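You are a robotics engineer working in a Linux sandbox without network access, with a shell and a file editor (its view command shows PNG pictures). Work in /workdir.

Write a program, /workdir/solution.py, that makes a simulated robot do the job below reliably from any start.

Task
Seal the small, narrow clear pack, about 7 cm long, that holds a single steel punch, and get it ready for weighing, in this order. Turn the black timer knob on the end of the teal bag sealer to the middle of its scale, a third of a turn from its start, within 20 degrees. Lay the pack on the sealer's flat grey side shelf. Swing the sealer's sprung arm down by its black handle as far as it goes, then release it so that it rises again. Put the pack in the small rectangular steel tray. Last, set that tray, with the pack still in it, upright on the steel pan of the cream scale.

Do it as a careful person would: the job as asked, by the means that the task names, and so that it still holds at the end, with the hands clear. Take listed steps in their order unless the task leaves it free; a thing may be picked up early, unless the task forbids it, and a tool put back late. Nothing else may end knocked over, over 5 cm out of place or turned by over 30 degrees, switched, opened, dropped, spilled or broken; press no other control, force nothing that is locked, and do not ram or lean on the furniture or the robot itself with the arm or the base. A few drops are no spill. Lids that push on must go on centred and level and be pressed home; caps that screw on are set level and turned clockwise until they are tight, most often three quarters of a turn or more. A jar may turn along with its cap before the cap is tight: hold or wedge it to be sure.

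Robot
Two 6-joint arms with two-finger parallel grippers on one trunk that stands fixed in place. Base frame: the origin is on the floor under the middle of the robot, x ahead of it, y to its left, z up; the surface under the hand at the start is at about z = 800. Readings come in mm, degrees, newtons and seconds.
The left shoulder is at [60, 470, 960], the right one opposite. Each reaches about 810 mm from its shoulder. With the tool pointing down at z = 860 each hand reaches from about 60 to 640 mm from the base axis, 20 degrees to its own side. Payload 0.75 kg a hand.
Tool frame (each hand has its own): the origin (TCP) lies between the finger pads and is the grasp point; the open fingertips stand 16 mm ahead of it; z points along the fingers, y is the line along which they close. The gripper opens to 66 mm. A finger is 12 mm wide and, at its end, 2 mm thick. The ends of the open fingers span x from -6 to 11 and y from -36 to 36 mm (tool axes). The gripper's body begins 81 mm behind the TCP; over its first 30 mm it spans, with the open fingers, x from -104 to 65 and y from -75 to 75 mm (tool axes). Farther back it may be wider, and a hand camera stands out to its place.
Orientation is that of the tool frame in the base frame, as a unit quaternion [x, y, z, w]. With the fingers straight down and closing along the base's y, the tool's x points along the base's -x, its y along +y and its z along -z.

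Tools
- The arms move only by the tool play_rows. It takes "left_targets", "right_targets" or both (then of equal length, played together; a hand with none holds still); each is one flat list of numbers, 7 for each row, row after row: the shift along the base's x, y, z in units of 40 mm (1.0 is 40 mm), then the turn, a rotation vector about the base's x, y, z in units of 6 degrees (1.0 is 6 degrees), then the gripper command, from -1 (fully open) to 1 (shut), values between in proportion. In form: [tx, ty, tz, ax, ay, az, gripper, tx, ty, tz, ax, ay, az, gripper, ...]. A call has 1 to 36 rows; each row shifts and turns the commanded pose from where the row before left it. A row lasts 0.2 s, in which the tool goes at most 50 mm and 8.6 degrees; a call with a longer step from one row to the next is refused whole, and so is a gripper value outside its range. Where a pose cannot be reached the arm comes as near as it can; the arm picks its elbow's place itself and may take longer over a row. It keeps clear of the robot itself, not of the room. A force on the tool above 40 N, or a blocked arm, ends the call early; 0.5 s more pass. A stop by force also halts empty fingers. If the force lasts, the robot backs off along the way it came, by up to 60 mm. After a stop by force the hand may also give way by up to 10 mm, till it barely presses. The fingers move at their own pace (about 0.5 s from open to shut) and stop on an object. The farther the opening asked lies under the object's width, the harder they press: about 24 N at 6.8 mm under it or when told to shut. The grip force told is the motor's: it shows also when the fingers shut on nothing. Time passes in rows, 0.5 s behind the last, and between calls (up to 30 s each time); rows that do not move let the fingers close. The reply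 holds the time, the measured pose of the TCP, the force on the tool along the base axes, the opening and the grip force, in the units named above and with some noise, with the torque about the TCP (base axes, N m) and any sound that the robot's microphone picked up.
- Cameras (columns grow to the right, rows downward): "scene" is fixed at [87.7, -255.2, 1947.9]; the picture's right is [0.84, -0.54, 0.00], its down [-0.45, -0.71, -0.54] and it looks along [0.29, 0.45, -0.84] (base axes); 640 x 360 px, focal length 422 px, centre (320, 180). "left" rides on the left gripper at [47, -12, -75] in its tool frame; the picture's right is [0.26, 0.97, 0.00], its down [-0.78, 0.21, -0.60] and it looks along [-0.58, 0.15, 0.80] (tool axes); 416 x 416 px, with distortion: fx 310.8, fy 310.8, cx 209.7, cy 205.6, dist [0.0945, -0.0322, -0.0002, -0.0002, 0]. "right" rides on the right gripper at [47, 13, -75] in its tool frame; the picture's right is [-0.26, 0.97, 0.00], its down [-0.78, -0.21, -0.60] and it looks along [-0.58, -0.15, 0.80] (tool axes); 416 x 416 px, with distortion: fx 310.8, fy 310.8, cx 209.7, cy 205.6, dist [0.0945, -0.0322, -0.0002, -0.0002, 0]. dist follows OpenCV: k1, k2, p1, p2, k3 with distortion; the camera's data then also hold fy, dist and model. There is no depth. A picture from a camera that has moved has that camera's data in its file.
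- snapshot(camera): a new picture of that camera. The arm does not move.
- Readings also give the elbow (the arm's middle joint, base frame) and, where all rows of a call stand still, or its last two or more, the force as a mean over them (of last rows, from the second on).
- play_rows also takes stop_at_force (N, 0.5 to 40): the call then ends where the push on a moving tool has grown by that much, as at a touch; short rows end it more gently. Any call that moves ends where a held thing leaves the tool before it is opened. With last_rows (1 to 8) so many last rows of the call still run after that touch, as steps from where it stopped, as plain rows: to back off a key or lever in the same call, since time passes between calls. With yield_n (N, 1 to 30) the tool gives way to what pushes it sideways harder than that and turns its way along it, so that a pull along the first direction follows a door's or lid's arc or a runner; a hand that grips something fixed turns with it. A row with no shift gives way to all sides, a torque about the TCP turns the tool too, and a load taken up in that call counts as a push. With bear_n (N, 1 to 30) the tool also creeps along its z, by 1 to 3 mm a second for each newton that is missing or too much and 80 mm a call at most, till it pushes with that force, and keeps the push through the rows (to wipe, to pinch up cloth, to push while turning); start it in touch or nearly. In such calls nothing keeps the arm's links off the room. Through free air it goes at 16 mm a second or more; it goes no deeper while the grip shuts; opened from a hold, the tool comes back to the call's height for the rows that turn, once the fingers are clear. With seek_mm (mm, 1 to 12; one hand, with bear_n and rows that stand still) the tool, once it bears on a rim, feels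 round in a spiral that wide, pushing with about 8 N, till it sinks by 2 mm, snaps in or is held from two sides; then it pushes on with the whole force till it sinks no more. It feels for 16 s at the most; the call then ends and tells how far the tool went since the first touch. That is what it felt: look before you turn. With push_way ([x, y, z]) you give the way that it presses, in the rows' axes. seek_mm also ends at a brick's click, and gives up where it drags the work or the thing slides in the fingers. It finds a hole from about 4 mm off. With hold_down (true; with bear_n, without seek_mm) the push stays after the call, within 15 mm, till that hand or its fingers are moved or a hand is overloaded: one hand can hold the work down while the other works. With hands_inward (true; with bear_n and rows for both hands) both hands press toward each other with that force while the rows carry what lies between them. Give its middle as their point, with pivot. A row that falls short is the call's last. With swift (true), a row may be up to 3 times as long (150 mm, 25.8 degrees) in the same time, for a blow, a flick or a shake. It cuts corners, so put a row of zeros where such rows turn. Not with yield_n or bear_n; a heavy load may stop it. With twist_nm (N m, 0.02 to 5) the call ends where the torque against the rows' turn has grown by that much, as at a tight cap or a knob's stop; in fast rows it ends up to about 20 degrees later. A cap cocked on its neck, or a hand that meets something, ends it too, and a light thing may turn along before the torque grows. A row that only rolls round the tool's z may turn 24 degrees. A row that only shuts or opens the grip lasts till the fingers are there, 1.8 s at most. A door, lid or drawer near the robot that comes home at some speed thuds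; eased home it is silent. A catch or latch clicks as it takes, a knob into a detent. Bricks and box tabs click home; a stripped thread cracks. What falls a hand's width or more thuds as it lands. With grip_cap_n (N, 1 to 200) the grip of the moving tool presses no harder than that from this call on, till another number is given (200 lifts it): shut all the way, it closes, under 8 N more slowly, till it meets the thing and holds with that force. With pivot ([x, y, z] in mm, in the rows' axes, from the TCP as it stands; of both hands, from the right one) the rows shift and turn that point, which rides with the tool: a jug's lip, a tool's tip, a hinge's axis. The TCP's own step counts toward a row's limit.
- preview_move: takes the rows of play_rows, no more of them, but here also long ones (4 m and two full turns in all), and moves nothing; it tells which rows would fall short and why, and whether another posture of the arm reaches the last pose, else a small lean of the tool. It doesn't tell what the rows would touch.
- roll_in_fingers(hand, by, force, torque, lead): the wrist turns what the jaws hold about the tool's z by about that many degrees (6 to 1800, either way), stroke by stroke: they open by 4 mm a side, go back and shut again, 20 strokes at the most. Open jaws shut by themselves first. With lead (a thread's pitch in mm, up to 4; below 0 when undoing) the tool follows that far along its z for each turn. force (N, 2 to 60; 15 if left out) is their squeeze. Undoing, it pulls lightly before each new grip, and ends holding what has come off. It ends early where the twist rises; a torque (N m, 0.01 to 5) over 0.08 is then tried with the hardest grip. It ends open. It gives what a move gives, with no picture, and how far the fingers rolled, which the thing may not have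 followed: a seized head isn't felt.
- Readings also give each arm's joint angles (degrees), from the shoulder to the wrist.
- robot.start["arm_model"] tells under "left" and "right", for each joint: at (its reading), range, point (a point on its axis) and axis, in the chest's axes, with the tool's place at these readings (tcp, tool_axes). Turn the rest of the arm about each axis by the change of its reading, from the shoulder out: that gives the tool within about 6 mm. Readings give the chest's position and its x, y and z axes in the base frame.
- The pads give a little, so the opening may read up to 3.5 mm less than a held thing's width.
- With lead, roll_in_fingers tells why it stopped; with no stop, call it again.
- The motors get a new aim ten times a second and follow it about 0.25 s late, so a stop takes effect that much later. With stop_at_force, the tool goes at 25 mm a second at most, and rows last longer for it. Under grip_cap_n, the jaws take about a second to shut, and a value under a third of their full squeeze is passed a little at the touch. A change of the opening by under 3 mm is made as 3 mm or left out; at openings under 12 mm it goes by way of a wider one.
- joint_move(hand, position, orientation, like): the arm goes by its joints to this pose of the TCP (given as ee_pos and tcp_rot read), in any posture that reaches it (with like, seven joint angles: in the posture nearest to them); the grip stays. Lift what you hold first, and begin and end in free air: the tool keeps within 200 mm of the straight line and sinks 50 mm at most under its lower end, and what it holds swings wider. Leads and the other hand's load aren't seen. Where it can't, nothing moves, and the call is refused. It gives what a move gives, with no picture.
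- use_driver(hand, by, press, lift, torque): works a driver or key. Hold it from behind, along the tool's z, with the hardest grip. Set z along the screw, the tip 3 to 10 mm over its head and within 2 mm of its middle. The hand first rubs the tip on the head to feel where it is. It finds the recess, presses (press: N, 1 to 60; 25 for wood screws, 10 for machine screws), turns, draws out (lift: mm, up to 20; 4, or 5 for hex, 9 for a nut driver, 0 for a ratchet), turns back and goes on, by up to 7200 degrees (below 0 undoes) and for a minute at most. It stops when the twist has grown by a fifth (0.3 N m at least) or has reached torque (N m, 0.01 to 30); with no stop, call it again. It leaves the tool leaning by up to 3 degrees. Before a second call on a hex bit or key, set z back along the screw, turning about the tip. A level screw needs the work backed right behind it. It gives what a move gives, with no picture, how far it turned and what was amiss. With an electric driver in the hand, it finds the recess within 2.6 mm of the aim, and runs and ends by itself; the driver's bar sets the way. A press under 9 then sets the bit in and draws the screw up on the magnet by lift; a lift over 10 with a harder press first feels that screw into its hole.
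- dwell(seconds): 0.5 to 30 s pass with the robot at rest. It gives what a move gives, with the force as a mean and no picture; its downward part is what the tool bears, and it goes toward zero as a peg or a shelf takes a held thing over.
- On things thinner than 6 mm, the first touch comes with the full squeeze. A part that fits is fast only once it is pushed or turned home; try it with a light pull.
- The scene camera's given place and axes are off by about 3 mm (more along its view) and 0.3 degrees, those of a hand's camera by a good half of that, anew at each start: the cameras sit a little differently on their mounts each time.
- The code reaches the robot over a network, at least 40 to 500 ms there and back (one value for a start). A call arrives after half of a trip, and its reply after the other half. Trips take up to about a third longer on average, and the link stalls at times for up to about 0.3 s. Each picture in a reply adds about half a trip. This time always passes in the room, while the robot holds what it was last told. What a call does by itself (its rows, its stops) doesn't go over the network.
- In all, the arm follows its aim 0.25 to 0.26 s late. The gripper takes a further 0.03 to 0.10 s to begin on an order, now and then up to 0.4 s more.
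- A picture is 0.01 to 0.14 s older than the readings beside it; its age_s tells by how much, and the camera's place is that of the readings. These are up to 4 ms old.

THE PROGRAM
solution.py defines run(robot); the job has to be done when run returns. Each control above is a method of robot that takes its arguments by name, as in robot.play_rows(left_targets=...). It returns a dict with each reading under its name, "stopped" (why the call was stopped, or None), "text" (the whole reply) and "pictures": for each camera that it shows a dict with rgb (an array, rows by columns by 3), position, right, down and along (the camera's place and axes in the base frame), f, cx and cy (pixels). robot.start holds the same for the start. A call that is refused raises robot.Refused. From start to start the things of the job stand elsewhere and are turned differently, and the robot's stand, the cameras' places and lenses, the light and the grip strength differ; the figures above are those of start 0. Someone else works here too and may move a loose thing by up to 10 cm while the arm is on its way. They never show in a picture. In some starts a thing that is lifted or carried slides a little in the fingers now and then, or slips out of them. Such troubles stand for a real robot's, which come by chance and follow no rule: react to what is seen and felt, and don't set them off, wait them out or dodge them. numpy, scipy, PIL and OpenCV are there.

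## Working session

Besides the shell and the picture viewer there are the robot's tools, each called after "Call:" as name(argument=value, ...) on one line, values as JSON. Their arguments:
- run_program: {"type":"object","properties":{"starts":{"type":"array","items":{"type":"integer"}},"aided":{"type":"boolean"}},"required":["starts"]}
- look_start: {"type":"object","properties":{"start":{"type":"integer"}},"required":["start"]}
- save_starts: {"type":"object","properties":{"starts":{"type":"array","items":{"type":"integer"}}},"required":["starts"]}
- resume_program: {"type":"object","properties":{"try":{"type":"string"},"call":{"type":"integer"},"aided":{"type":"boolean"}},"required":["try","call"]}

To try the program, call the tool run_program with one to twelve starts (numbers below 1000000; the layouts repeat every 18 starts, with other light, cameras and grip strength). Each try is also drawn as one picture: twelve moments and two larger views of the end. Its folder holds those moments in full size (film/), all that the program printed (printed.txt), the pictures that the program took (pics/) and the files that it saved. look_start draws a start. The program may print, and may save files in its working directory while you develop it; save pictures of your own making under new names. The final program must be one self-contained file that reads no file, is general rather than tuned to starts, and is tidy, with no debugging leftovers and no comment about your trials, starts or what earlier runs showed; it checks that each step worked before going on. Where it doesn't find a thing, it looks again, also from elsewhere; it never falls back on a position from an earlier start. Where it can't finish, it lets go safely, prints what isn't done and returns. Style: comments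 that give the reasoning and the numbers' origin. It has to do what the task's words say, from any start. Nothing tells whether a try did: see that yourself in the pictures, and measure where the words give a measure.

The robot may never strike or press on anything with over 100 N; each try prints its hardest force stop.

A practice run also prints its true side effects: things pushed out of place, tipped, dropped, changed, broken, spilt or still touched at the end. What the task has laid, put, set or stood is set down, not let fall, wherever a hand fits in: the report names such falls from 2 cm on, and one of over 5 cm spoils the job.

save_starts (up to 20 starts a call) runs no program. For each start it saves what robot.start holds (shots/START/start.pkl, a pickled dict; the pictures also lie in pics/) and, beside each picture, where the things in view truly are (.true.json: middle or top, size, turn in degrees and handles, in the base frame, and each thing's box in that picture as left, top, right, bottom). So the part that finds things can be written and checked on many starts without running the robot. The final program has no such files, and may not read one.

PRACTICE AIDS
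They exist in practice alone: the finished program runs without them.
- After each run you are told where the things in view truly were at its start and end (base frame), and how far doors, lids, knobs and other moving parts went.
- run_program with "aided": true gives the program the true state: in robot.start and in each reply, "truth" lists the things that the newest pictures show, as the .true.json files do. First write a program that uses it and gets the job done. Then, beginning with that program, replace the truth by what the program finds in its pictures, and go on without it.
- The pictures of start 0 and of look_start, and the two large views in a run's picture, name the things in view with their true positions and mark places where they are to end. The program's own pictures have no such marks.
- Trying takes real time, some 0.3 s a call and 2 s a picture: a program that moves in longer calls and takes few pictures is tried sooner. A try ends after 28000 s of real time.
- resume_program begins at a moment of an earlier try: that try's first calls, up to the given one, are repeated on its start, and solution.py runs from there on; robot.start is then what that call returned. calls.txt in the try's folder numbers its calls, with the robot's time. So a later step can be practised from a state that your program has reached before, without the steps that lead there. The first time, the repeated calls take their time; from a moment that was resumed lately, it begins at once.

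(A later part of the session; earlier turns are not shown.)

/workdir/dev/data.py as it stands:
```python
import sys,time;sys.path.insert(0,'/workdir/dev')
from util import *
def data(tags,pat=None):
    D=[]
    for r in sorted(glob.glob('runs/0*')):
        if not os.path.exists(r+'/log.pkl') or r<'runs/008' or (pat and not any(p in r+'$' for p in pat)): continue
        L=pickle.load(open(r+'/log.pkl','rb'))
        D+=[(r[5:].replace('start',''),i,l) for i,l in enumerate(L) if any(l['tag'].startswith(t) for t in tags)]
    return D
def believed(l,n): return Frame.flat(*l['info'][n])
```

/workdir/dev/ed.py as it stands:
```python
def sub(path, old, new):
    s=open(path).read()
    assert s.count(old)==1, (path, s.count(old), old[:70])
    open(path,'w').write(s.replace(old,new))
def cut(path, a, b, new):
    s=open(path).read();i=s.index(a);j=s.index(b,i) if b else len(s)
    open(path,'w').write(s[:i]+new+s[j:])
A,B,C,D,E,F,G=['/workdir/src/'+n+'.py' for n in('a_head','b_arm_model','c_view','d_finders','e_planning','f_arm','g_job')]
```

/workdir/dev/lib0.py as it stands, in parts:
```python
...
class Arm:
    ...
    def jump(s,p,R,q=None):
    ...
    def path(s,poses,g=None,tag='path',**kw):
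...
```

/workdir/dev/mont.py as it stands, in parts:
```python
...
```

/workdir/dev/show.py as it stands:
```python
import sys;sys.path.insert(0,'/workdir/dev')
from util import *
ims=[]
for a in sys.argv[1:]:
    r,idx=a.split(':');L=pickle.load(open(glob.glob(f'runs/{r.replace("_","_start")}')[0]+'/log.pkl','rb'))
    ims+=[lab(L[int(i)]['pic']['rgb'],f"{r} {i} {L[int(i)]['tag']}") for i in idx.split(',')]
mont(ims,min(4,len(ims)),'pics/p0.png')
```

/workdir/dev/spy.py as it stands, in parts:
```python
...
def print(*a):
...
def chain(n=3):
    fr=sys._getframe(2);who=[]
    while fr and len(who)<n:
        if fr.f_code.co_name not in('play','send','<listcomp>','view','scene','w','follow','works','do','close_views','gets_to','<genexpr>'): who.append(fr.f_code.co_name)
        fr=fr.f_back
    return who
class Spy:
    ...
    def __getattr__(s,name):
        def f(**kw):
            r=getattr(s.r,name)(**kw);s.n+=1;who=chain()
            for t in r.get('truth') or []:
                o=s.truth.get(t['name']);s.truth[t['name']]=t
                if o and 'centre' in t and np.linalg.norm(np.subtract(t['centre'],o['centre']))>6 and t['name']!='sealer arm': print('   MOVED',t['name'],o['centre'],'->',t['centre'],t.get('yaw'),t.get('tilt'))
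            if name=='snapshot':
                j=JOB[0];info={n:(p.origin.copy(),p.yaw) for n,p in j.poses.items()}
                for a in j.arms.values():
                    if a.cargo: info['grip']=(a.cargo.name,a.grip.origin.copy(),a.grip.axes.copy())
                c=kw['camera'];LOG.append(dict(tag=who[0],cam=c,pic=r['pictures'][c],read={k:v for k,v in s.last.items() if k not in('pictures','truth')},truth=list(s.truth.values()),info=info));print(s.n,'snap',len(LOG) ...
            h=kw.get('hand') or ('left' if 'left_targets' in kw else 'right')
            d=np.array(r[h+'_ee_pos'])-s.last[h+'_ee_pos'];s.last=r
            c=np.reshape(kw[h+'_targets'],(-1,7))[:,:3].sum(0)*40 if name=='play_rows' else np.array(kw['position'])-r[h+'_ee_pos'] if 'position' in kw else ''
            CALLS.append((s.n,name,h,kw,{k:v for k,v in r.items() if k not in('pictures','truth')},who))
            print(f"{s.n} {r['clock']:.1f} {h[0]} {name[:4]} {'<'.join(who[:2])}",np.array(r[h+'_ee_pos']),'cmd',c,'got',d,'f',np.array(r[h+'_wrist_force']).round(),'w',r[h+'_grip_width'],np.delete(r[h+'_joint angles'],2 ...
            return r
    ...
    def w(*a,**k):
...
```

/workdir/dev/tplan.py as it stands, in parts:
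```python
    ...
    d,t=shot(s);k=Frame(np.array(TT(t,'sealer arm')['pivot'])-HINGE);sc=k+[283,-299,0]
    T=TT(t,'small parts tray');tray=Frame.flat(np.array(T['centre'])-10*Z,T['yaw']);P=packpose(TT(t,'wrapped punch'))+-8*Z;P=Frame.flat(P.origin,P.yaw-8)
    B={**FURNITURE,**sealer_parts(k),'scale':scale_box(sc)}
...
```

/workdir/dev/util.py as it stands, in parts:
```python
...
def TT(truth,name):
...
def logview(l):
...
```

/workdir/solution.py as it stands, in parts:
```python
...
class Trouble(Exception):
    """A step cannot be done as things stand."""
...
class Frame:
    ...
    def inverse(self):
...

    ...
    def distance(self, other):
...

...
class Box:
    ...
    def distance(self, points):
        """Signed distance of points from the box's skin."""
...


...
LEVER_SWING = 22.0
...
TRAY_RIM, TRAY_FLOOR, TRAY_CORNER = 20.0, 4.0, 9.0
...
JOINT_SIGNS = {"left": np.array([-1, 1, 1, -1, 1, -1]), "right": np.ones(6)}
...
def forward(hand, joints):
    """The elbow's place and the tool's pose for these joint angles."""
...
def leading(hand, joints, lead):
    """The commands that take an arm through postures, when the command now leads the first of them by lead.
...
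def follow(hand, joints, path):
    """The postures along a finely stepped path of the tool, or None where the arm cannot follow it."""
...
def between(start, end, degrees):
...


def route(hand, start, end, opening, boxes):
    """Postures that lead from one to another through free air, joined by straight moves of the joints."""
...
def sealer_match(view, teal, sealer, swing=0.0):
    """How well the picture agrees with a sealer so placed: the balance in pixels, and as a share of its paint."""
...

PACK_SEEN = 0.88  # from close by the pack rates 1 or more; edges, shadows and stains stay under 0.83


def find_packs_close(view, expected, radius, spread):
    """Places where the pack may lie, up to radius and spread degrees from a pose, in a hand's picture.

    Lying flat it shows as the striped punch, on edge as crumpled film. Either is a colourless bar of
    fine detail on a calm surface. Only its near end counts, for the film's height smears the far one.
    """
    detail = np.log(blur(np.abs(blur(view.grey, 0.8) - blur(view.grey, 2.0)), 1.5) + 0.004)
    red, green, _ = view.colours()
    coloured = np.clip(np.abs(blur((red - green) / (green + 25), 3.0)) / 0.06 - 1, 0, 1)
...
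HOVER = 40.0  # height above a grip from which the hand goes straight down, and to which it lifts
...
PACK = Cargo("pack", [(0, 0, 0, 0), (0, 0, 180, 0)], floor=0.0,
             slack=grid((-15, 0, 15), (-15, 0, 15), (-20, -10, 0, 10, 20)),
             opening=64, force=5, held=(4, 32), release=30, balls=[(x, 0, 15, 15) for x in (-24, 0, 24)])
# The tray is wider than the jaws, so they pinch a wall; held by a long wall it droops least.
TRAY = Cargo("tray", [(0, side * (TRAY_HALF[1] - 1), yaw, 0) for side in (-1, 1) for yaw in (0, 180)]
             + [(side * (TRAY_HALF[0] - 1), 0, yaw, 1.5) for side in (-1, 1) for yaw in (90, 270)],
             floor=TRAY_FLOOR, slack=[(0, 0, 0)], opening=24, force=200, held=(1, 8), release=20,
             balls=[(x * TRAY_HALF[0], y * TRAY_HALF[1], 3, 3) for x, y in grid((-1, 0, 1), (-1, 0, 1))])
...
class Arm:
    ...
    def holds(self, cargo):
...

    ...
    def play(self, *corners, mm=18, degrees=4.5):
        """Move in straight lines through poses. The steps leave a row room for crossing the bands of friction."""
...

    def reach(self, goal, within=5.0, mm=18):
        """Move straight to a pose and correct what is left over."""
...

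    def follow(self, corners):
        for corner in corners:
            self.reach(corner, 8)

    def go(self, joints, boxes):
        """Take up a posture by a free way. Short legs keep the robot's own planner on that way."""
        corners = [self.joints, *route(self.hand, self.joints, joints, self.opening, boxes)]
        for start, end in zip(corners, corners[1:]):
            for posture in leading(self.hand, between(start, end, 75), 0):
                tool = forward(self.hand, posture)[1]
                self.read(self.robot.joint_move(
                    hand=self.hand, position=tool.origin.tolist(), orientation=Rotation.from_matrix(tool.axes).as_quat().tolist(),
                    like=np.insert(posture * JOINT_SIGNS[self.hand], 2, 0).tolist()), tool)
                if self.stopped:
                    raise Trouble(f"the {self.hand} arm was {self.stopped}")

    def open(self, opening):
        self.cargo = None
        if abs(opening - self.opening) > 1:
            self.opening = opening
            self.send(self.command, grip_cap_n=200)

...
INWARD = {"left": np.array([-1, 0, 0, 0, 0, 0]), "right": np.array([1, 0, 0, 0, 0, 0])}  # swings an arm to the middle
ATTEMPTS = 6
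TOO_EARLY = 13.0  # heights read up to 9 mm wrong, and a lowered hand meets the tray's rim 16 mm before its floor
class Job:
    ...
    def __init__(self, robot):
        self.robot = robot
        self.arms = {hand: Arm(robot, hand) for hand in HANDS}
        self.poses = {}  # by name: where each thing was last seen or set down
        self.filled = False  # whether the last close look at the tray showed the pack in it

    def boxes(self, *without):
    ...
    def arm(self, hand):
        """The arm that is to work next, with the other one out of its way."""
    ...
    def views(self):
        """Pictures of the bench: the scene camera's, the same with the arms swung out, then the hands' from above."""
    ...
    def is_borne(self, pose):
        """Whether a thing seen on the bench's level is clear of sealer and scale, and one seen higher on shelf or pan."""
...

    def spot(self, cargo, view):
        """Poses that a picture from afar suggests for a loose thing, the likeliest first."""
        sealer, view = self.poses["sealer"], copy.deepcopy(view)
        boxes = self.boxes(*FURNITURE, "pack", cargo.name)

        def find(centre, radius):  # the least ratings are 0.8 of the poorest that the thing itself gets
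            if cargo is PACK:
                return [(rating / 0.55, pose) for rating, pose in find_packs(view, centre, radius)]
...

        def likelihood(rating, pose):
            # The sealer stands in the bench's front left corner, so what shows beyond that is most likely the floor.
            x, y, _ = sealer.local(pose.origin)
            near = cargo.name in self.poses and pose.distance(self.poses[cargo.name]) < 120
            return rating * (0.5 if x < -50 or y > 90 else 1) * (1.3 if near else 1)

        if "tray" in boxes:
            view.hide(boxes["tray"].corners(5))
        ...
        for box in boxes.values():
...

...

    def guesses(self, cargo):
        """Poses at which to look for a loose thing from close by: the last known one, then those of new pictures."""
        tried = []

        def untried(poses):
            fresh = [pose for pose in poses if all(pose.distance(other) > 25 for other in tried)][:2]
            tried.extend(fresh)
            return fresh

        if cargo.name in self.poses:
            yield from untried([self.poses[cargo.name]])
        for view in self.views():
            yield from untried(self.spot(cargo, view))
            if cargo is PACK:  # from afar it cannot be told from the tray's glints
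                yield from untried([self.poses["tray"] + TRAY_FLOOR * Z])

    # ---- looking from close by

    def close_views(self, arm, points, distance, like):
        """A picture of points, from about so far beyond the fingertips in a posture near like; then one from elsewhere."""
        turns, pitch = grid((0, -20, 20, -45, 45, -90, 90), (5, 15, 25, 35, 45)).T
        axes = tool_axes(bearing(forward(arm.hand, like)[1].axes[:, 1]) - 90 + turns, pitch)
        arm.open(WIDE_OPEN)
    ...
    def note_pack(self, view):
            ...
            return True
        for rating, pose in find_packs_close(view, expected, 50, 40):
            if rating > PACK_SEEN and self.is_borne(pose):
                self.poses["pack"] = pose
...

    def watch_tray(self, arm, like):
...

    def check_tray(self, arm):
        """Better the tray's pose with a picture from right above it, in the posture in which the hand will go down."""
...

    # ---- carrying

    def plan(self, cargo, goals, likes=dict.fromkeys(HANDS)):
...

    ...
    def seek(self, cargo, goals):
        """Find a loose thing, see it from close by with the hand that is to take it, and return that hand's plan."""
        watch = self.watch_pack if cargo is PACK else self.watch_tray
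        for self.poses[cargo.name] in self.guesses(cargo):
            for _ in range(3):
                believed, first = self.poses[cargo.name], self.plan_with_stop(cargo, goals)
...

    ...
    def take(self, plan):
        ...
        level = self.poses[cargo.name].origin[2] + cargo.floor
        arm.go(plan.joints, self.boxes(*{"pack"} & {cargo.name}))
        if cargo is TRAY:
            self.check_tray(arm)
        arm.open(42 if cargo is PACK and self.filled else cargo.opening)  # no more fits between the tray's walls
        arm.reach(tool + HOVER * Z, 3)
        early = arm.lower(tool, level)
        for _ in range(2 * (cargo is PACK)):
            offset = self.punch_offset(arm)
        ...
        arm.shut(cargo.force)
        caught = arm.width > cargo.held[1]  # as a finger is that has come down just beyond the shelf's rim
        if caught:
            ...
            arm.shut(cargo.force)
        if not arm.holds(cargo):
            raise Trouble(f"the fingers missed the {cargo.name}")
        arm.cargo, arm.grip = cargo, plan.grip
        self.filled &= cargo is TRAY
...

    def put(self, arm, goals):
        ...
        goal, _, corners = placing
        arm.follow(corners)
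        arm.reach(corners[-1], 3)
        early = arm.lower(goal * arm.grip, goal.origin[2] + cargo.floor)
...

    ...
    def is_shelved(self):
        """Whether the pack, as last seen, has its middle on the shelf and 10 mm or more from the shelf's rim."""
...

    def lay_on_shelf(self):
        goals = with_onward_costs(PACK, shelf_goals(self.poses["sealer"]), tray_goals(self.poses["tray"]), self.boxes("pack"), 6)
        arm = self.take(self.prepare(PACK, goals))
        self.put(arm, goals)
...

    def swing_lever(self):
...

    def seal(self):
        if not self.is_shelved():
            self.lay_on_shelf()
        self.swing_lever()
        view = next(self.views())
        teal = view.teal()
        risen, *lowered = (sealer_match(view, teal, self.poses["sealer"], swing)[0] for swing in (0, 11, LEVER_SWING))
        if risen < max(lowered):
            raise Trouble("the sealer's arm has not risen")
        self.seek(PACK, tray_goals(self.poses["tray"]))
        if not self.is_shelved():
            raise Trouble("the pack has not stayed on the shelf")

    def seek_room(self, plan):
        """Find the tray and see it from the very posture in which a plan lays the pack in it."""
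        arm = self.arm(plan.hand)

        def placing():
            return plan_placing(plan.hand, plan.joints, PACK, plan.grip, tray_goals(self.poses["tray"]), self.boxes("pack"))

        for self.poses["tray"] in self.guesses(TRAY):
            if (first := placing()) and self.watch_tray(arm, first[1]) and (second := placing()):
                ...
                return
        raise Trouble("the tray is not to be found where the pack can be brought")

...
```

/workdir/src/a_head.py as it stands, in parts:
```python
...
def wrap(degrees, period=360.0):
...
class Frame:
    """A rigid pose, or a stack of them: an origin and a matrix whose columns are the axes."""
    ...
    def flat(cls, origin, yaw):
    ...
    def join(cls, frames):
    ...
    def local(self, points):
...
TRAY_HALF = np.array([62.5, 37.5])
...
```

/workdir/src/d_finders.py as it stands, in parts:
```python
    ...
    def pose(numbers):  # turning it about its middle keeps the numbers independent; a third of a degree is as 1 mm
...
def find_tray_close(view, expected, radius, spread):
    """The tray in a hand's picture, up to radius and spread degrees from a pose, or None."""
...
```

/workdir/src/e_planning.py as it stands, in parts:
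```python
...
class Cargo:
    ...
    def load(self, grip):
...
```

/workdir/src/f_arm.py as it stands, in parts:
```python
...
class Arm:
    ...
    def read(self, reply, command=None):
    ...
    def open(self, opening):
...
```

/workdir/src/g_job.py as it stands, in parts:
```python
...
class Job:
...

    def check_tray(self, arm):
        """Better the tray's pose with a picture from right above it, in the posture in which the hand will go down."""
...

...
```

```bash
cd /workdir && ls runs | tr '\n' ' '; echo; grep -l "left the tool" runs/*/printed.txt runs/*/spy.txt 2>/dev/null | tr '\n' ' '; echo; cat > dev/t.py <<'EOF'
from util import *
for r in sorted(glob.glob('runs/0*')):
    if not os.path.exists(r+'/calls.pkl'): continue
    C=pickle.load(open(r+'/calls.pkl','rb'));o=[]
    for i,c in enumerate(C[:-1]):
        if len(c)<6: break
        n,name,h,kw,rep,who=c
        if who[0]=='shut' and len(who)>1 and who[1]=='take' and C[i+1][5][0]!='shut':
            j=i+1;w=[rep[h+'_grip_width']]
            while j<len(C) and C[j][5][0] in('reach',): w.append(C[j][4][h+'_grip_width']);j+=1
            o.append(f"{w[0]}>{w[min(1,len(w)-1)]}>{w[-1]}(F{rep[h+'_gripper_force']:.0f})")
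    if o: print(r[5:],' '.join(o))
EOF
python3 dev/t.py
```

```text
002_start11 003_start0 004_start0 004_start5 006_start2 007_start2 008_start0 008_start1 008_start17 009_start3 009_start5 009_start6 009_start8 010_start11 010_start15 010_start3 010_start7 011_start12 011_start14 011_start3 011_start6 012_start14 012_start19 012_start20 012_start22 012_start27 012_start34 013_start36 013_start39 013_start41 013_start42 013_start43 013_start44 013_start46 013_start47 013_start51 013_start53 014_start1001 014_start10085 014_start11093 014_start12109 014_start2003 014_start3017 014_start4021 014_start5039 014_start6047 014_start7051 014_start8069 014_start9077 015_start0 015_start1 015_start10 015_start10085 015_start11 015_start15 015_start17 015_start2 015_start4021 015_start6 
runs/009_start3/printed.txt runs/014_start10085/spy.txt runs/015_start0/spy.txt runs/015_start10085/spy.txt runs/015_start15/spy.txt 
011_start12 15.6>15.3>15.3(F4) 12.2>12.0>12.7(F5) 2.3>2.3>2.3(F26)
011_start14 13.5>13.2>13.2(F4) 13.2>13.2>13.2(F4) 14.7>13.2>13.2(F4) 57.0>57.0>57.0(F3) 62.7>62.7>62.7(F4) 59.1>59.1>59.1(F4)
011_start3 14.0>13.8>13.8(F3) 14.3>14.0>14.0(F3) 2.6>2.3>2.3(F26)
011_start6 17.1>13.9>13.8(F3) 21.3>13.4>13.3(F2) 2.6>2.3>2.4(F30)
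012_start14 16.2>13.8>13.8(F2) 14.1>14.1>12.6(F3) 2.7>2.4>2.4(F23)
012_start19 16.8>14.2>14.2(F4) 15.2>14.9>12.5(F4) 3.3>2.6>2.6(F23)
012_start20 12.5>12.5>12.2(F5) 15.4>12.5>12.2(F3) 2.9>2.4>2.4(F33)
012_start22 54.0>54.0>54.0(F3) 14.1>14.1>14.1(F3) 25.2>16.2>16.2(F3) 15.3>15.3>12.0(F3) 2.4>2.4>2.4(F26)
012_start27 17.2>15.2>15.2(F3) 14.4>11.7>11.3(F3) 2.7>2.3>2.3(F33)
012_start34 15.0>15.0>14.8(F4) 14.6>14.6>12.7(F3) 2.3>2.3>2.3(F33)
013_start36 23.5>15.7>14.3(F3) 13.2>13.0>13.0(F4) 2.7>2.4>2.4(F20)
013_start39 15.2>10.7>10.7(F4) 12.0>12.0>12.0(F4) 2.5>2.3>2.3(F33)
013_start41 14.7>14.5>14.5(F4) 11.8>11.7>11.7(F4) 11.5>11.2>11.2(F4) 2.5>2.5>2.4(F23)
013_start42 18.4>15.1>15.0(F4) 14.6>14.5>14.5(F4) 2.5>2.3>2.3(F33)
013_start43 15.4>15.2>15.2(F4) 14.2>14.2>14.2(F3) 4.6>4.6>4.6(F33)
013_start44 17.1>14.2>14.0(F3) 13.5>13.5>13.5(F4) 2.3>2.3>2.3(F33)
013_start46 16.0>16.0>14.3(F4) 14.3>14.3>14.0(F4) 2.5>2.2>2.5(F29)
013_start47 19.0>14.6>14.6(F3) 16.2>13.4>13.3(F4) 2.4>2.4>2.2(F30)
013_start51 51.1>51.1>51.1(F3) 11.2>11.2>11.2(F3) 13.9>13.6>13.6(F4) 13.9>13.9>7.8(F3) 2.5>2.2>2.2(F34)
013_start53 16.1>14.9>14.6(F3) 15.2>13.6>13.6(F3) 3.1>2.5>2.5(F21)
014_start1001 14.6>14.5>14.5(F4) 13.6>13.6>13.4(F4) 2.4>2.4>2.4(F33)
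014_start10085 15.8>15.5>15.3(F4) 14.1>14.1>14.1(F4) 2.3>2.3>0.0(F31)
014_start11093 16.6>15.1>14.9(F3) 15.3>15.3>14.1(F3) 2.5>2.5>2.5(F20)
014_start12109 15.7>12.2>12.2(F4) 11.5>11.5>11.5(F5) 2.8>2.4>2.4(F34)
014_start2003 15.0>15.0>14.7(F3) 14.3>14.3>14.3(F4) 2.4>2.4>2.4(F32)
014_start3017 51.9>51.9>51.9(F4) 11.1>11.1>11.1(F4) 18.8>12.9>12.9(F3) 15.1>12.2>12.1(F3) 2.4>2.3>2.3(F32)
014_start4021 17.1>14.0>14.0(F4) 14.3>14.0>14.0(F4) 0.0>0.0>0.0(F7) 0.3>0.3>0.3(F0) 0.0>0.0>0.0(F24) 0.0>0.0>0.0(F15)
014_start5039 55.4>55.4>55.4(F4) 11.9>11.9>11.9(F3) 16.9>13.5>13.3(F4) 13.5>13.3>13.3(F4) 2.9>2.3>2.3(F33)
014_start6047 19.0>15.6>15.4(F4) 15.4>13.9>13.9(F4) 3.0>2.5>2.5(F22)
014_start7051 19.9>14.0>14.0(F4) 12.1>12.1>12.1(F5) 2.7>2.3>2.3(F30)
014_start8069 15.5>14.0>14.0(F3) 14.0>14.0>13.9(F4) 3.2>2.5>2.5(F20)
014_start9077 15.4>15.4>12.7(F3) 14.4>14.4>14.4(F3) 2.4>2.4>2.4(F33)
015_start0 30.6>11.3>0.0(F3) 17.7>14.0>11.7(F4) 12.0>12.0>11.7(F4) 2.8>2.5>0.0(F24) 3.0>0.0>0.0(F24) 3.0>0.0>0.0(F24) 2.8>2.5>2.5(F24)
015_start1 16.6>16.3>16.3(F3) 14.1>14.1>13.8(F4) 3.2>2.2>2.2(F33)
015_start10 15.5>15.5>13.0(F3) 13.7>13.4>13.4(F4) 2.5>2.3>2.3(F27)
015_start10085 17.8>13.7>13.4(F3) 15.1>13.4>13.4(F3) 2.3>2.3>0.0(F31) 2.5>2.3>2.3(F31)
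015_start11 16.5>13.6>13.6(F4) 14.7>14.7>14.7(F4) 12.3>12.3>12.5(F4) 2.4>2.4>2.4(F25)
015_start15 16.5>13.6>13.6(F4) 13.7>13.4>13.4(F3) 2.7>0.0>0.0(F28) 2.8>2.2>2.4(F28)
015_start17 18.6>14.6>14.6(F3) 14.4>14.4>14.4(F3) 2.8>2.4>2.4(F26)
015_start2 16.4>13.7>13.5(F3) 14.6>12.2>12.1(F3) 2.7>2.3>2.3(F29)
015_start4021 17.8>14.7>14.7(F3) 13.6>13.6>13.6(F4) 4.2>3.8>3.8(F30)
015_start6 19.0>13.5>13.4(F3)
```

```bash
cd /workdir && cat > dev/t.py <<'EOF'
from data import *
for r,i,l in data(['check_tray'],['015']):
    v=logview(l);e=believed(l,'tray');T=TT(l['truth'],'small parts tray');true=Frame.flat(np.array(T['centre'])-10*Z,e.yaw+wrap(T['yaw']-e.yaw,180))
    s=find_tray_close(v,e,35,8)
    C=pickle.load(open(f'runs/{r.replace("_","_start")}/calls.pkl','rb'))
    txt=open(f'runs/{r.replace("_","_start")}/spy.txt').read().split('\n')
    k=[n for n,x in enumerate(txt) if f' snap {i} ' in x][0];kind='take' if '<take' in txt[k] else 'room'
    # true tray and tcp at the next shut (take) or open (put)
    import re
    tt=true.origin.copy();pk=None;out=''
    for x in txt[k:]:
        m=re.search(r'MOVED (small parts tray|wrapped punch) .*-> \[(.*?)\]',x)
        if m:
            p=np.array(eval(m[2]))
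            if 'tray' in m[1]: tt=p
            else: pk=p
        if (kind=='take' and ' shut<take' in x) or (kind=='room' and 'open<put' in x):
            tcp=np.array(re.search(r'\[(.*?)\]',x)[1].split(),float)
            if kind=='take':
                ax=1 if abs(e.local(tcp)[0])<45 else 0;wall=np.sign(e.local(tcp)[ax])*(TRAY_HALF[ax]-1)
                off=(tcp-tt)@e.axes[:,ax]-wall
            else: ax=1;off=(tcp-pk)@e.axes[:,1]
            out=f"actual {off:5.1f} first {(e.origin-true.origin)@e.axes[:,ax]:5.1f} hover {(s.pose.origin-true.origin)@e.axes[:,ax] if s else 0:5.1f}";break
    print(r,i,kind,out,s and f"sup {s.support:.2f} d {e.local(s.pose.origin)} dyaw {s.pose.yaw-e.yaw:.0f} true dyaw {true.yaw-e.yaw:.0f} tilt {s.tilt}")
EOF
python3 dev/t.py
```

```text
Traceback (most recent call last):
  File "/workdir/dev/t.py", line 3, in <module>
    v=logview(l);e=believed(l,'tray');T=TT(l['truth'],'small parts tray');true=Frame.flat(np.array(T['centre'])-10*Z,e.yaw+wrap(T['yaw']-e.yaw,180))
  File "/workdir/dev/util.py", line 12, in logview
    v=View(l['pic'],tool)
TypeError: View.__init__() takes 2 positional arguments but 3 were given
```

```bash
cd /workdir && sed -i "s/    v=View(l\['pic'\],tool)/    v=View(l['pic']);v.tool=tool/" dev/util.py && python3 dev/t.py
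```

```text
015_0 21 room actual  -1.4 first  -2.5 hover   1.3 sup 0.97 d [-4.9  3.8 -1.6] dyaw 2 true dyaw -0 tilt [-0.7 -3.5 -0.5]
015_0 25 take actual  -4.9 first  -3.8 hover  -1.4 sup 0.98 d [-1.7  2.4 -4. ] dyaw 0 true dyaw -2 tilt [ 0.1 -0.9  0. ]
015_0 28 take actual  -8.5 first  -7.5 hover   4.4 sup 0.81 d [ 11.9 -20.  -39.5] dyaw -2 true dyaw -1 tilt [-2.3 -5.   0.8]
015_0 31 take actual   0.1 first  -9.3 hover  -2.0 sup 1.00 d [ 2.8  7.4 -0.6] dyaw 2 true dyaw -1 tilt [ 1.2  1.2 -0.9]
015_0 34 take actual  -0.1 first  -8.8 hover  -1.8 sup 0.99 d [ 0.5  7.  -1.3] dyaw 2 true dyaw -0 tilt [ 1.4  0.4 -0.9]
015_1 19 room actual  -3.3 first   0.4 hover  -3.0 sup 1.00 d [-1.1 -3.4  5.2] dyaw -1 true dyaw -2 tilt [ 3.5 -0.2 -0. ]
015_1 23 take actual  -5.0 first  -2.5 hover  -4.3 sup 0.87 d [15.7 -1.8  7. ] dyaw -2 true dyaw -2 tilt [ 2.4 -3.  -0. ]
015_10 18 room actual   3.1 first   0.6 hover   0.5 sup 1.00 d [-7.9 -0.   2.2] dyaw 1 true dyaw -1 tilt [-2.6  1.  -0. ]
015_10 22 take actual   1.5 first   2.5 hover   2.8 sup 0.97 d [11.4  0.3  9. ] dyaw 1 true dyaw -2 tilt [-0.3  2.2 -0. ]
015_10085 18 room actual   1.9 first   1.0 hover   3.7 sup 0.97 d [-2.6  2.7 -2. ] dyaw 1 true dyaw 3 tilt [ 1.1 -1.1 -0.6]
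015_10085 22 take actual   5.5 first   0.5 hover   6.0 sup 0.93 d [ 2.   5.5 -3. ] dyaw -1 true dyaw 2 tilt [-2.   0.7  0.8]
015_10085 25 take actual   3.2 first   4.0 hover   6.0 sup 0.92 d [-2.9  2.  -2.2] dyaw -1 true dyaw 2 tilt [-1.1 -1.3  0. ]
015_11 25 room actual  10.9 first -16.3 hover   0.0 None
015_11 31 room actual   0.0 first   3.8 hover   1.4 sup 1.00 d [-5.6 -2.4 -1. ] dyaw -1 true dyaw 0 tilt [ 0.8  2.8 -0. ]
015_11 35 take actual  -4.0 first  -3.7 hover  -0.9 sup 0.96 d [8.2 2.9 0.9] dyaw -1 true dyaw 0 tilt [-1.2 -1.1 -0. ]
015_15 18 room actual  -3.4 first   4.4 hover   1.0 sup 0.97 d [-0.2 -3.4  2.3] dyaw 2 true dyaw 3 tilt [ 1.6 -0.3 -0.8]
015_15 23 room actual  -3.5 first   1.2 hover  -1.7 sup 0.99 d [-0.4 -2.9  1.4] dyaw 1 true dyaw 3 tilt [ 2.1 -0.3  0. ]
015_15 27 take actual  -0.1 first  -0.3 hover  -4.0 sup 0.96 d [-6.5 -3.7  2.7] dyaw -3 true dyaw -0 tilt [-1.9  2.8  0.8]
015_15 30 take actual  -2.3 first  -1.0 hover  -2.3 sup 0.94 d [-0.4 -1.3 -3.1] dyaw 0 true dyaw -1 tilt [-3.7 -3.  -0.8]
015_17 19 room actual  -1.8 first   5.9 hover   4.0 sup 1.00 d [-3.  -1.9 -3.7] dyaw 1 true dyaw -1 tilt [-1.1  1.4 -0.6]
015_17 24 take actual   9.1 first   6.6 hover   1.7 sup 0.99 d [-7.  -4.9 -3.5] dyaw 1 true dyaw 1 tilt [-2.2  2.8 -0.8]
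015_2 27 room actual   1.5 first  -0.3 hover   0.6 sup 0.99 d [-1.8  1.  -6.5] dyaw -1 true dyaw 1 tilt [2.1 0.  0.8]
015_2 31 take actual  -1.7 first  -0.1 hover  -0.5 sup 0.93 d [-4.2 -0.4 -1.5] dyaw 0 true dyaw 0 tilt [ 3.6 -1.1 -0.8]
015_4021 18 room actual   1.8 first   7.9 hover  -2.8 sup 1.00 d [ -6.5 -10.7   5.6] dyaw 0 true dyaw 3 tilt [-1.7 -1.5 -0.8]
015_4021 23 take actual  -3.8 first   5.4 hover  -4.9 sup 0.98 d [ -6.  -10.4   7.6] dyaw 0 true dyaw 3 tilt [-0.2 -1.7  0. ]
```

```bash
cd /workdir && grep -n "snap" runs/015_start2/spy.txt | sed -n 12,28p | cut -c1-80; python3 dev/show.py 015_2:11,14,15,22
```

```text
101:73 snap 11 left watch_pack<lay_on_shelf<<lambda>
105:76 snap 12 left swing_lever<seal<<lambda>
125:95 snap 13 scene views<seal<<lambda>
127:97 snap 14 right watch_pack<seek<seal
130:99 snap 15 right watch_pack<seek<seal
133:101 snap 16 scene views<guesses<seek
136:103 snap 17 right watch_pack<seek<seal
141:105 snap 18 right watch_pack<seek<seal
148:109 snap 19 scene views<guesses<seek
155:115 snap 20 left watch_pack<seek<seal
161:119 snap 21 scene views<survey<fill_tray
167:121 snap 22 right watch_pack<seek<prepare
170:123 snap 23 right watch_pack<seek<prepare
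173:125 snap 24 scene views<guesses<seek
178:129 snap 25 left watch_pack<seek<prepare
183:132 snap 26 left watch_tray<seek_room<fill_tray
187:134 snap 27 left check_tray<seek_room<fill_tray
```

View /workdir/pics/p0.png

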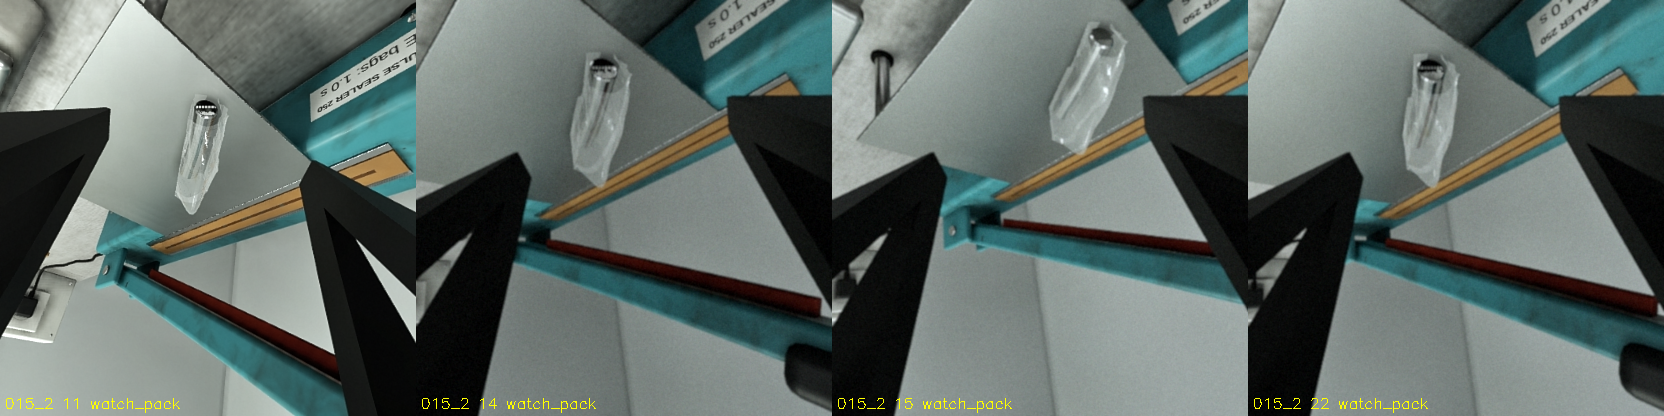

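```bash
cd /workdir && grep -h -B3 "no way there" runs/01[1-4]*/spy.txt runs/01[0-3]*/printed.txt 2>/dev/null | tr -s ' ' | cut -c1-200 | head -40; tail -5 runs/015_start6/calls.txt | cut -c1-300; grep -n -i "refus" runs/015_start6/calls.txt | head -3 | cut -c1-400
```

```text
 > spot ('tray', ['[575.4 79.1 875. ] 96', '[554.2 54.6 875. ] 16', '[541. 137. 875.] 8'], None)
352 585.6 l join go<park [ 301.3 470.3 1155.9] cmd [-0.6 1.2 3.5] got [ 68.1 173.3 0.3] f [-4. -0. -7.] w 65.9 [ 0. -19. 91. 0. 108. -0.] 
353 587.8 r join go<watch_tray [ 502.9 -188.1 1247.7] cmd [-0.6 1.2 9.7] got [199. 280.7 92.9] f [-15. -6. -10.] w 65.7 [ 19. 3. 76. 51. 51. -44.] 
weigh: it found no way there; nothing moved
--
 > find_packs_close (['1.32 [521.1 89. 875. ] 30', '0.68 [549.9 113.5 875. ] -5'], 'true [526.0, 88.0, 890.0] None tilt None')
 > seek pack right cost 2.1 lean 50 grip 35 roll 0 
115 156.4 r join go<take [ 456. 48.5 1201.4] cmd [-7. -8.4 33.2] got [ -3.8 2.3 280.2] f [ -2. -6. -11.] w 66.0 [ 56. 28. 42. -16. 49. 28.] 
fill_tray: it found no way there; nothing moved
223 386.2 s joint_move
224 386.5 s snapshot
225 389.1 s joint_move
226 391.4 s joint_move
227 391.6 s snapshot
```

```bash
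cd /workdir && cat > dev/t.py <<'EOF'
from ed import *
cut(F,'    def go(self','    def open(','''    def jump(self, posture):
        """Go straight to a posture near the present one."""
        tool = forward(self.hand, posture)[1]
        try:
            self.read(self.robot.joint_move(
                hand=self.hand, position=tool.origin.tolist(), orientation=Rotation.from_matrix(tool.axes).as_quat().tolist(),
                like=np.insert(posture * JOINT_SIGNS[self.hand], 2, 0).tolist()), tool)
        except self.robot.Refused:
            if posture[4] * self.joints[4] < 0:  # rows will do as well, but cannot take the wrist to its other side
                raise
            self.play(*forward(self.hand, between(self.joints, posture, 10))[1][1:])
        if self.stopped:
            raise Trouble(f"the {self.hand} arm was {self.stopped}")

    def go(self, joints, boxes):
        """Take up a posture by a free way. Short legs keep the robot's own planner on that way."""
        corners = [self.joints, *route(self.hand, self.joints, joints, self.opening, boxes)]
        for start, end in zip(corners, corners[1:]):
            stops = between(start, end, 75)
            stops[:, 4] = np.copysign(np.maximum(np.abs(stops[:, 4]), 10), stops[:, 4])  # it finds no way to a straight wrist
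            for posture in leading(self.hand, stops, 0):
                self.jump(posture)

''')
sub(F,'''    def follow(self, corners):
        for corner in corners:
            self.reach(corner, 8)

''','')
sub(G,'''        arm.follow(corners)
''','''        for corner in corners:
            arm.reach(corner, 8)
''')
cut(D,'PACK_SEEN =','def find_packs_close','''# From close by the pack rates 0.74 or more, and mostly over 1. Stains and shadows stay under 0.65, corners under 0.85.
PACK_SEEN, PACK_PLAIN = 0.65, 0.9


''')
sub(G,'''        self.filled = False  # whether the last close look at the tray showed the pack in it
''','''        self.misses = []  # where the fingers have shut on nothing
        self.sealed = False  # whether the sealer's arm has been swung since the pack was laid on the shelf
        self.filled = False  # whether the last close look at the tray showed the pack in it
''')
sub(G,'''    def spot(self, cargo, view):''','''    def is_doubtful(self, pose):
        """Whether a thing seems to lie where the fingers found none, or beyond the corner of the bench where the sealer stands."""
        x, y, _ = self.poses["sealer"].local(pose.origin)
        return x < -50 or y > 60 or any(pose.distance(miss) < 30 for miss in self.misses)

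    def spot(self, cargo, view):''')
cut(G,"            # The sealer stands in the bench's front",'        if "tray" in boxes:','''            near = cargo.name in self.poses and pose.distance(self.poses[cargo.name]) < 120
            return rating * (0.5 if self.is_doubtful(pose) else 1) * (1.3 if near else 1)

''')
sub(G,'if rating > PACK_SEEN and self.is_borne(pose):','if rating > (PACK_PLAIN if self.is_doubtful(pose) else PACK_SEEN) and self.is_borne(pose):')
sub(G,'find_packs_close(view, expected, 50, 40)','find_packs_close(view, expected, 50, 90)')
cut(G,'    def guesses','    # ---- looking from close by','''    def guesses(self, cargo):
        """Poses at which to look for a loose thing from close by: the last known one, then those of new pictures.

        While a guess is tried it counts as the thing's pose.
        """
        known, tried = self.poses.get(cargo.name), []

        def candidates():
            yield [known] if known else []
            for view in self.views():
                yield self.spot(cargo, view)
                if cargo is PACK:  # from afar it cannot be told from the tray's glints
                    yield [self.poses["tray"] + TRAY_FLOOR * Z]

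        for poses in candidates():
            for pose in [pose for pose in poses if all(pose.distance(other) > 25 for other in tried)][:2]:
                tried.append(pose)
                self.poses[cargo.name] = pose
                yield pose
                self.poses[cargo.name] = known or pose

''')
sub(G,'''        for self.poses[cargo.name] in self.guesses(cargo):
            for _ in range(3):''','''        for _ in self.guesses(cargo):
            for _ in range(3):''')
cut(G,'    def check_tray','    # ---- carrying','''    def hover_over_tray(self, arm, joints, tool):
        """Take up the posture from which the hand will go down to a pose in the tray, and better the tray's pose from there."""
        grip = self.poses["tray"].inverse() * tool
        arm.go(joints, self.boxes())
        for _ in range(3):
            believed = self.poses["tray"]
            seen = find_tray_close(arm.view(), believed, 35, 8)
            if seen is None or seen.support < 0.85:  # either the fingers hide too much of it or it is gone
                if not (self.watch_tray(arm, joints) and self.poses["tray"].distance(believed) < 12):
                    break
                arm.go(joints, self.boxes())
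                return
            # Along the hand's lean only the tray's far end shows, so there the earlier look counts as much.
            shift, along = (seen.pose.origin - believed.origin) * (X + Y), np.cross(arm.pose.axes[:, 1], Z)
            self.poses["tray"] += shift - along * np.clip(shift @ along / 2, -8, 8)
            if self.poses["tray"].distance(believed) < 15:
                return
            arm.reach(self.poses["tray"] * grip + HOVER * Z)
        raise Trouble("the tray has been moved")

''')
sub(G,'''        arm.go(plan.joints, self.boxes(*{"pack"} & {cargo.name}))
        if cargo is TRAY:
            self.check_tray(arm)
''','''        if cargo is TRAY:
            self.hover_over_tray(arm, plan.joints, tool)
            tool = self.poses["tray"] * plan.grip
        else:
            arm.go(plan.joints, self.boxes("pack"))
''')
sub(G,"caught = arm.width > cargo.held[1]  # as a finger is that has come down just beyond the shelf's rim","caught = arm.width > 22  # as a finger is that sticks on the bench or has come down just beyond the shelf's rim")
sub(G,'''        if not arm.holds(cargo):
''','''        if not arm.holds(cargo):
            self.misses.append(self.poses[cargo.name])
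''')
sub(E,'held=(4, 32)','held=(4, 28)')
cut(G,'    def seal(self)','        self.seek(PACK, tray_goals','''    def seal(self):
        if not self.is_shelved():
            self.lay_on_shelf()
        if not self.sealed:
            self.swing_lever()
            view = next(self.views())
            teal = view.teal()
            risen, *lowered = (sealer_match(view, teal, self.poses["sealer"], swing)[0] for swing in (0, 11, LEVER_SWING))
            if risen < max(lowered):
                raise Trouble("the sealer's arm has not risen")
            self.sealed = True
''')
sub(G,'''    def lay_on_shelf(self):
''','''    def lay_on_shelf(self):
        self.sealed = False
''')
cut(G,'        for self.poses["tray"] in self.guesses(TRAY):','        raise Trouble("the tray is not to be found where the pack','''        for _ in self.guesses(TRAY):
            if (first := placing()) and self.watch_tray(self.arm(plan.hand), first[1]) and (second := placing()):
                goal, joints, _ = second
                self.hover_over_tray(self.arms[plan.hand], joints, goal * plan.grip)
                return
''')
sub(G,'''        arm = self.arm(plan.hand)

        def placing():''','''        def placing():''')
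sub(G,'ATTEMPTS = 6','ATTEMPTS = 8')
s=open('/workdir/dev/spy.py').read()
s=s.replace("            r=getattr(s.r,name)(**kw);s.n+=1;who=chain()\n","""            try: r=getattr(s.r,name)(**kw)
            except s.Refused as e: print('refused',name,kw.get('hand'),np.round(kw.get('like',0)),e);raise
            s.n+=1;who=chain()
""").replace("'gets_to',","'jump',")
open('/workdir/dev/spy.py','w').write(s)
EOF
python3 dev/t.py && cat src/*.py dev/spy.py > solution.py && python3 -c "import ast;ast.parse(open('solution.py').read())"; python3 - <<'EOF'
import sys;sys.path.insert(0,'/workdir/dev')
from data import *
f=Frame([1,2,3]);print(bool(f),len(f))
g=Frame.join([f,f,f]);print([x.origin for x in [*g[1:]]])
t0=time.time();o=[]
for r,i,l in data(['watch_pack'],['014','015'])[::2]:
    v=logview(l);e=believed(l,'pack')
    a=find_packs_close(v,e,50,40);b=find_packs_close(v,e,50,90)
    f=lambda a:'/'.join(f'{x:.2f}' for x,p in a[:2])
    if a and b and (a[0][1].distance(b[0][1])>3 or (len(b)>1 and b[1][0]>0.8) or b[0][0]<.9): print(r,i,f(a),f(b),round(a[0][1].distance(b[0][1])),round(wrap(a[0][1].yaw-b[0][1].yaw)))
    o.append(1)
print(len(o),time.time()-t0)
EOF
```

```text
True 3
[array([1., 2., 3.]), array([1., 2., 3.])]
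014_10085 16 1.42/0.69 1.42/0.80 0 0
014_11093 18 1.36/0.70 1.36/0.82 0 0
014_4021 27 0.13/0.11 0.14/0.11 3 -10
014_4021 36 0.64/0.58 0.64/0.58 0 0
014_4021 39 0.66/0.56 0.83/0.59 17 -50
014_4021 45 0.80/0.46 0.80/0.57 0 0
014_4021 50 0.33/0.01 0.33/0.10 0 0
014_4021 57 0.24/0.05 0.24/0.05 0 0
014_4021 60 0.67/0.57 0.83/0.57 16 -45
015_2 15 0.79/0.51 0.79/0.51 0 0
015_2 18 0.83/0.63 0.83/0.63 0 0
015_2 22 0.78/0.41 0.78/0.45 0 0
62 24.183164596557617
```

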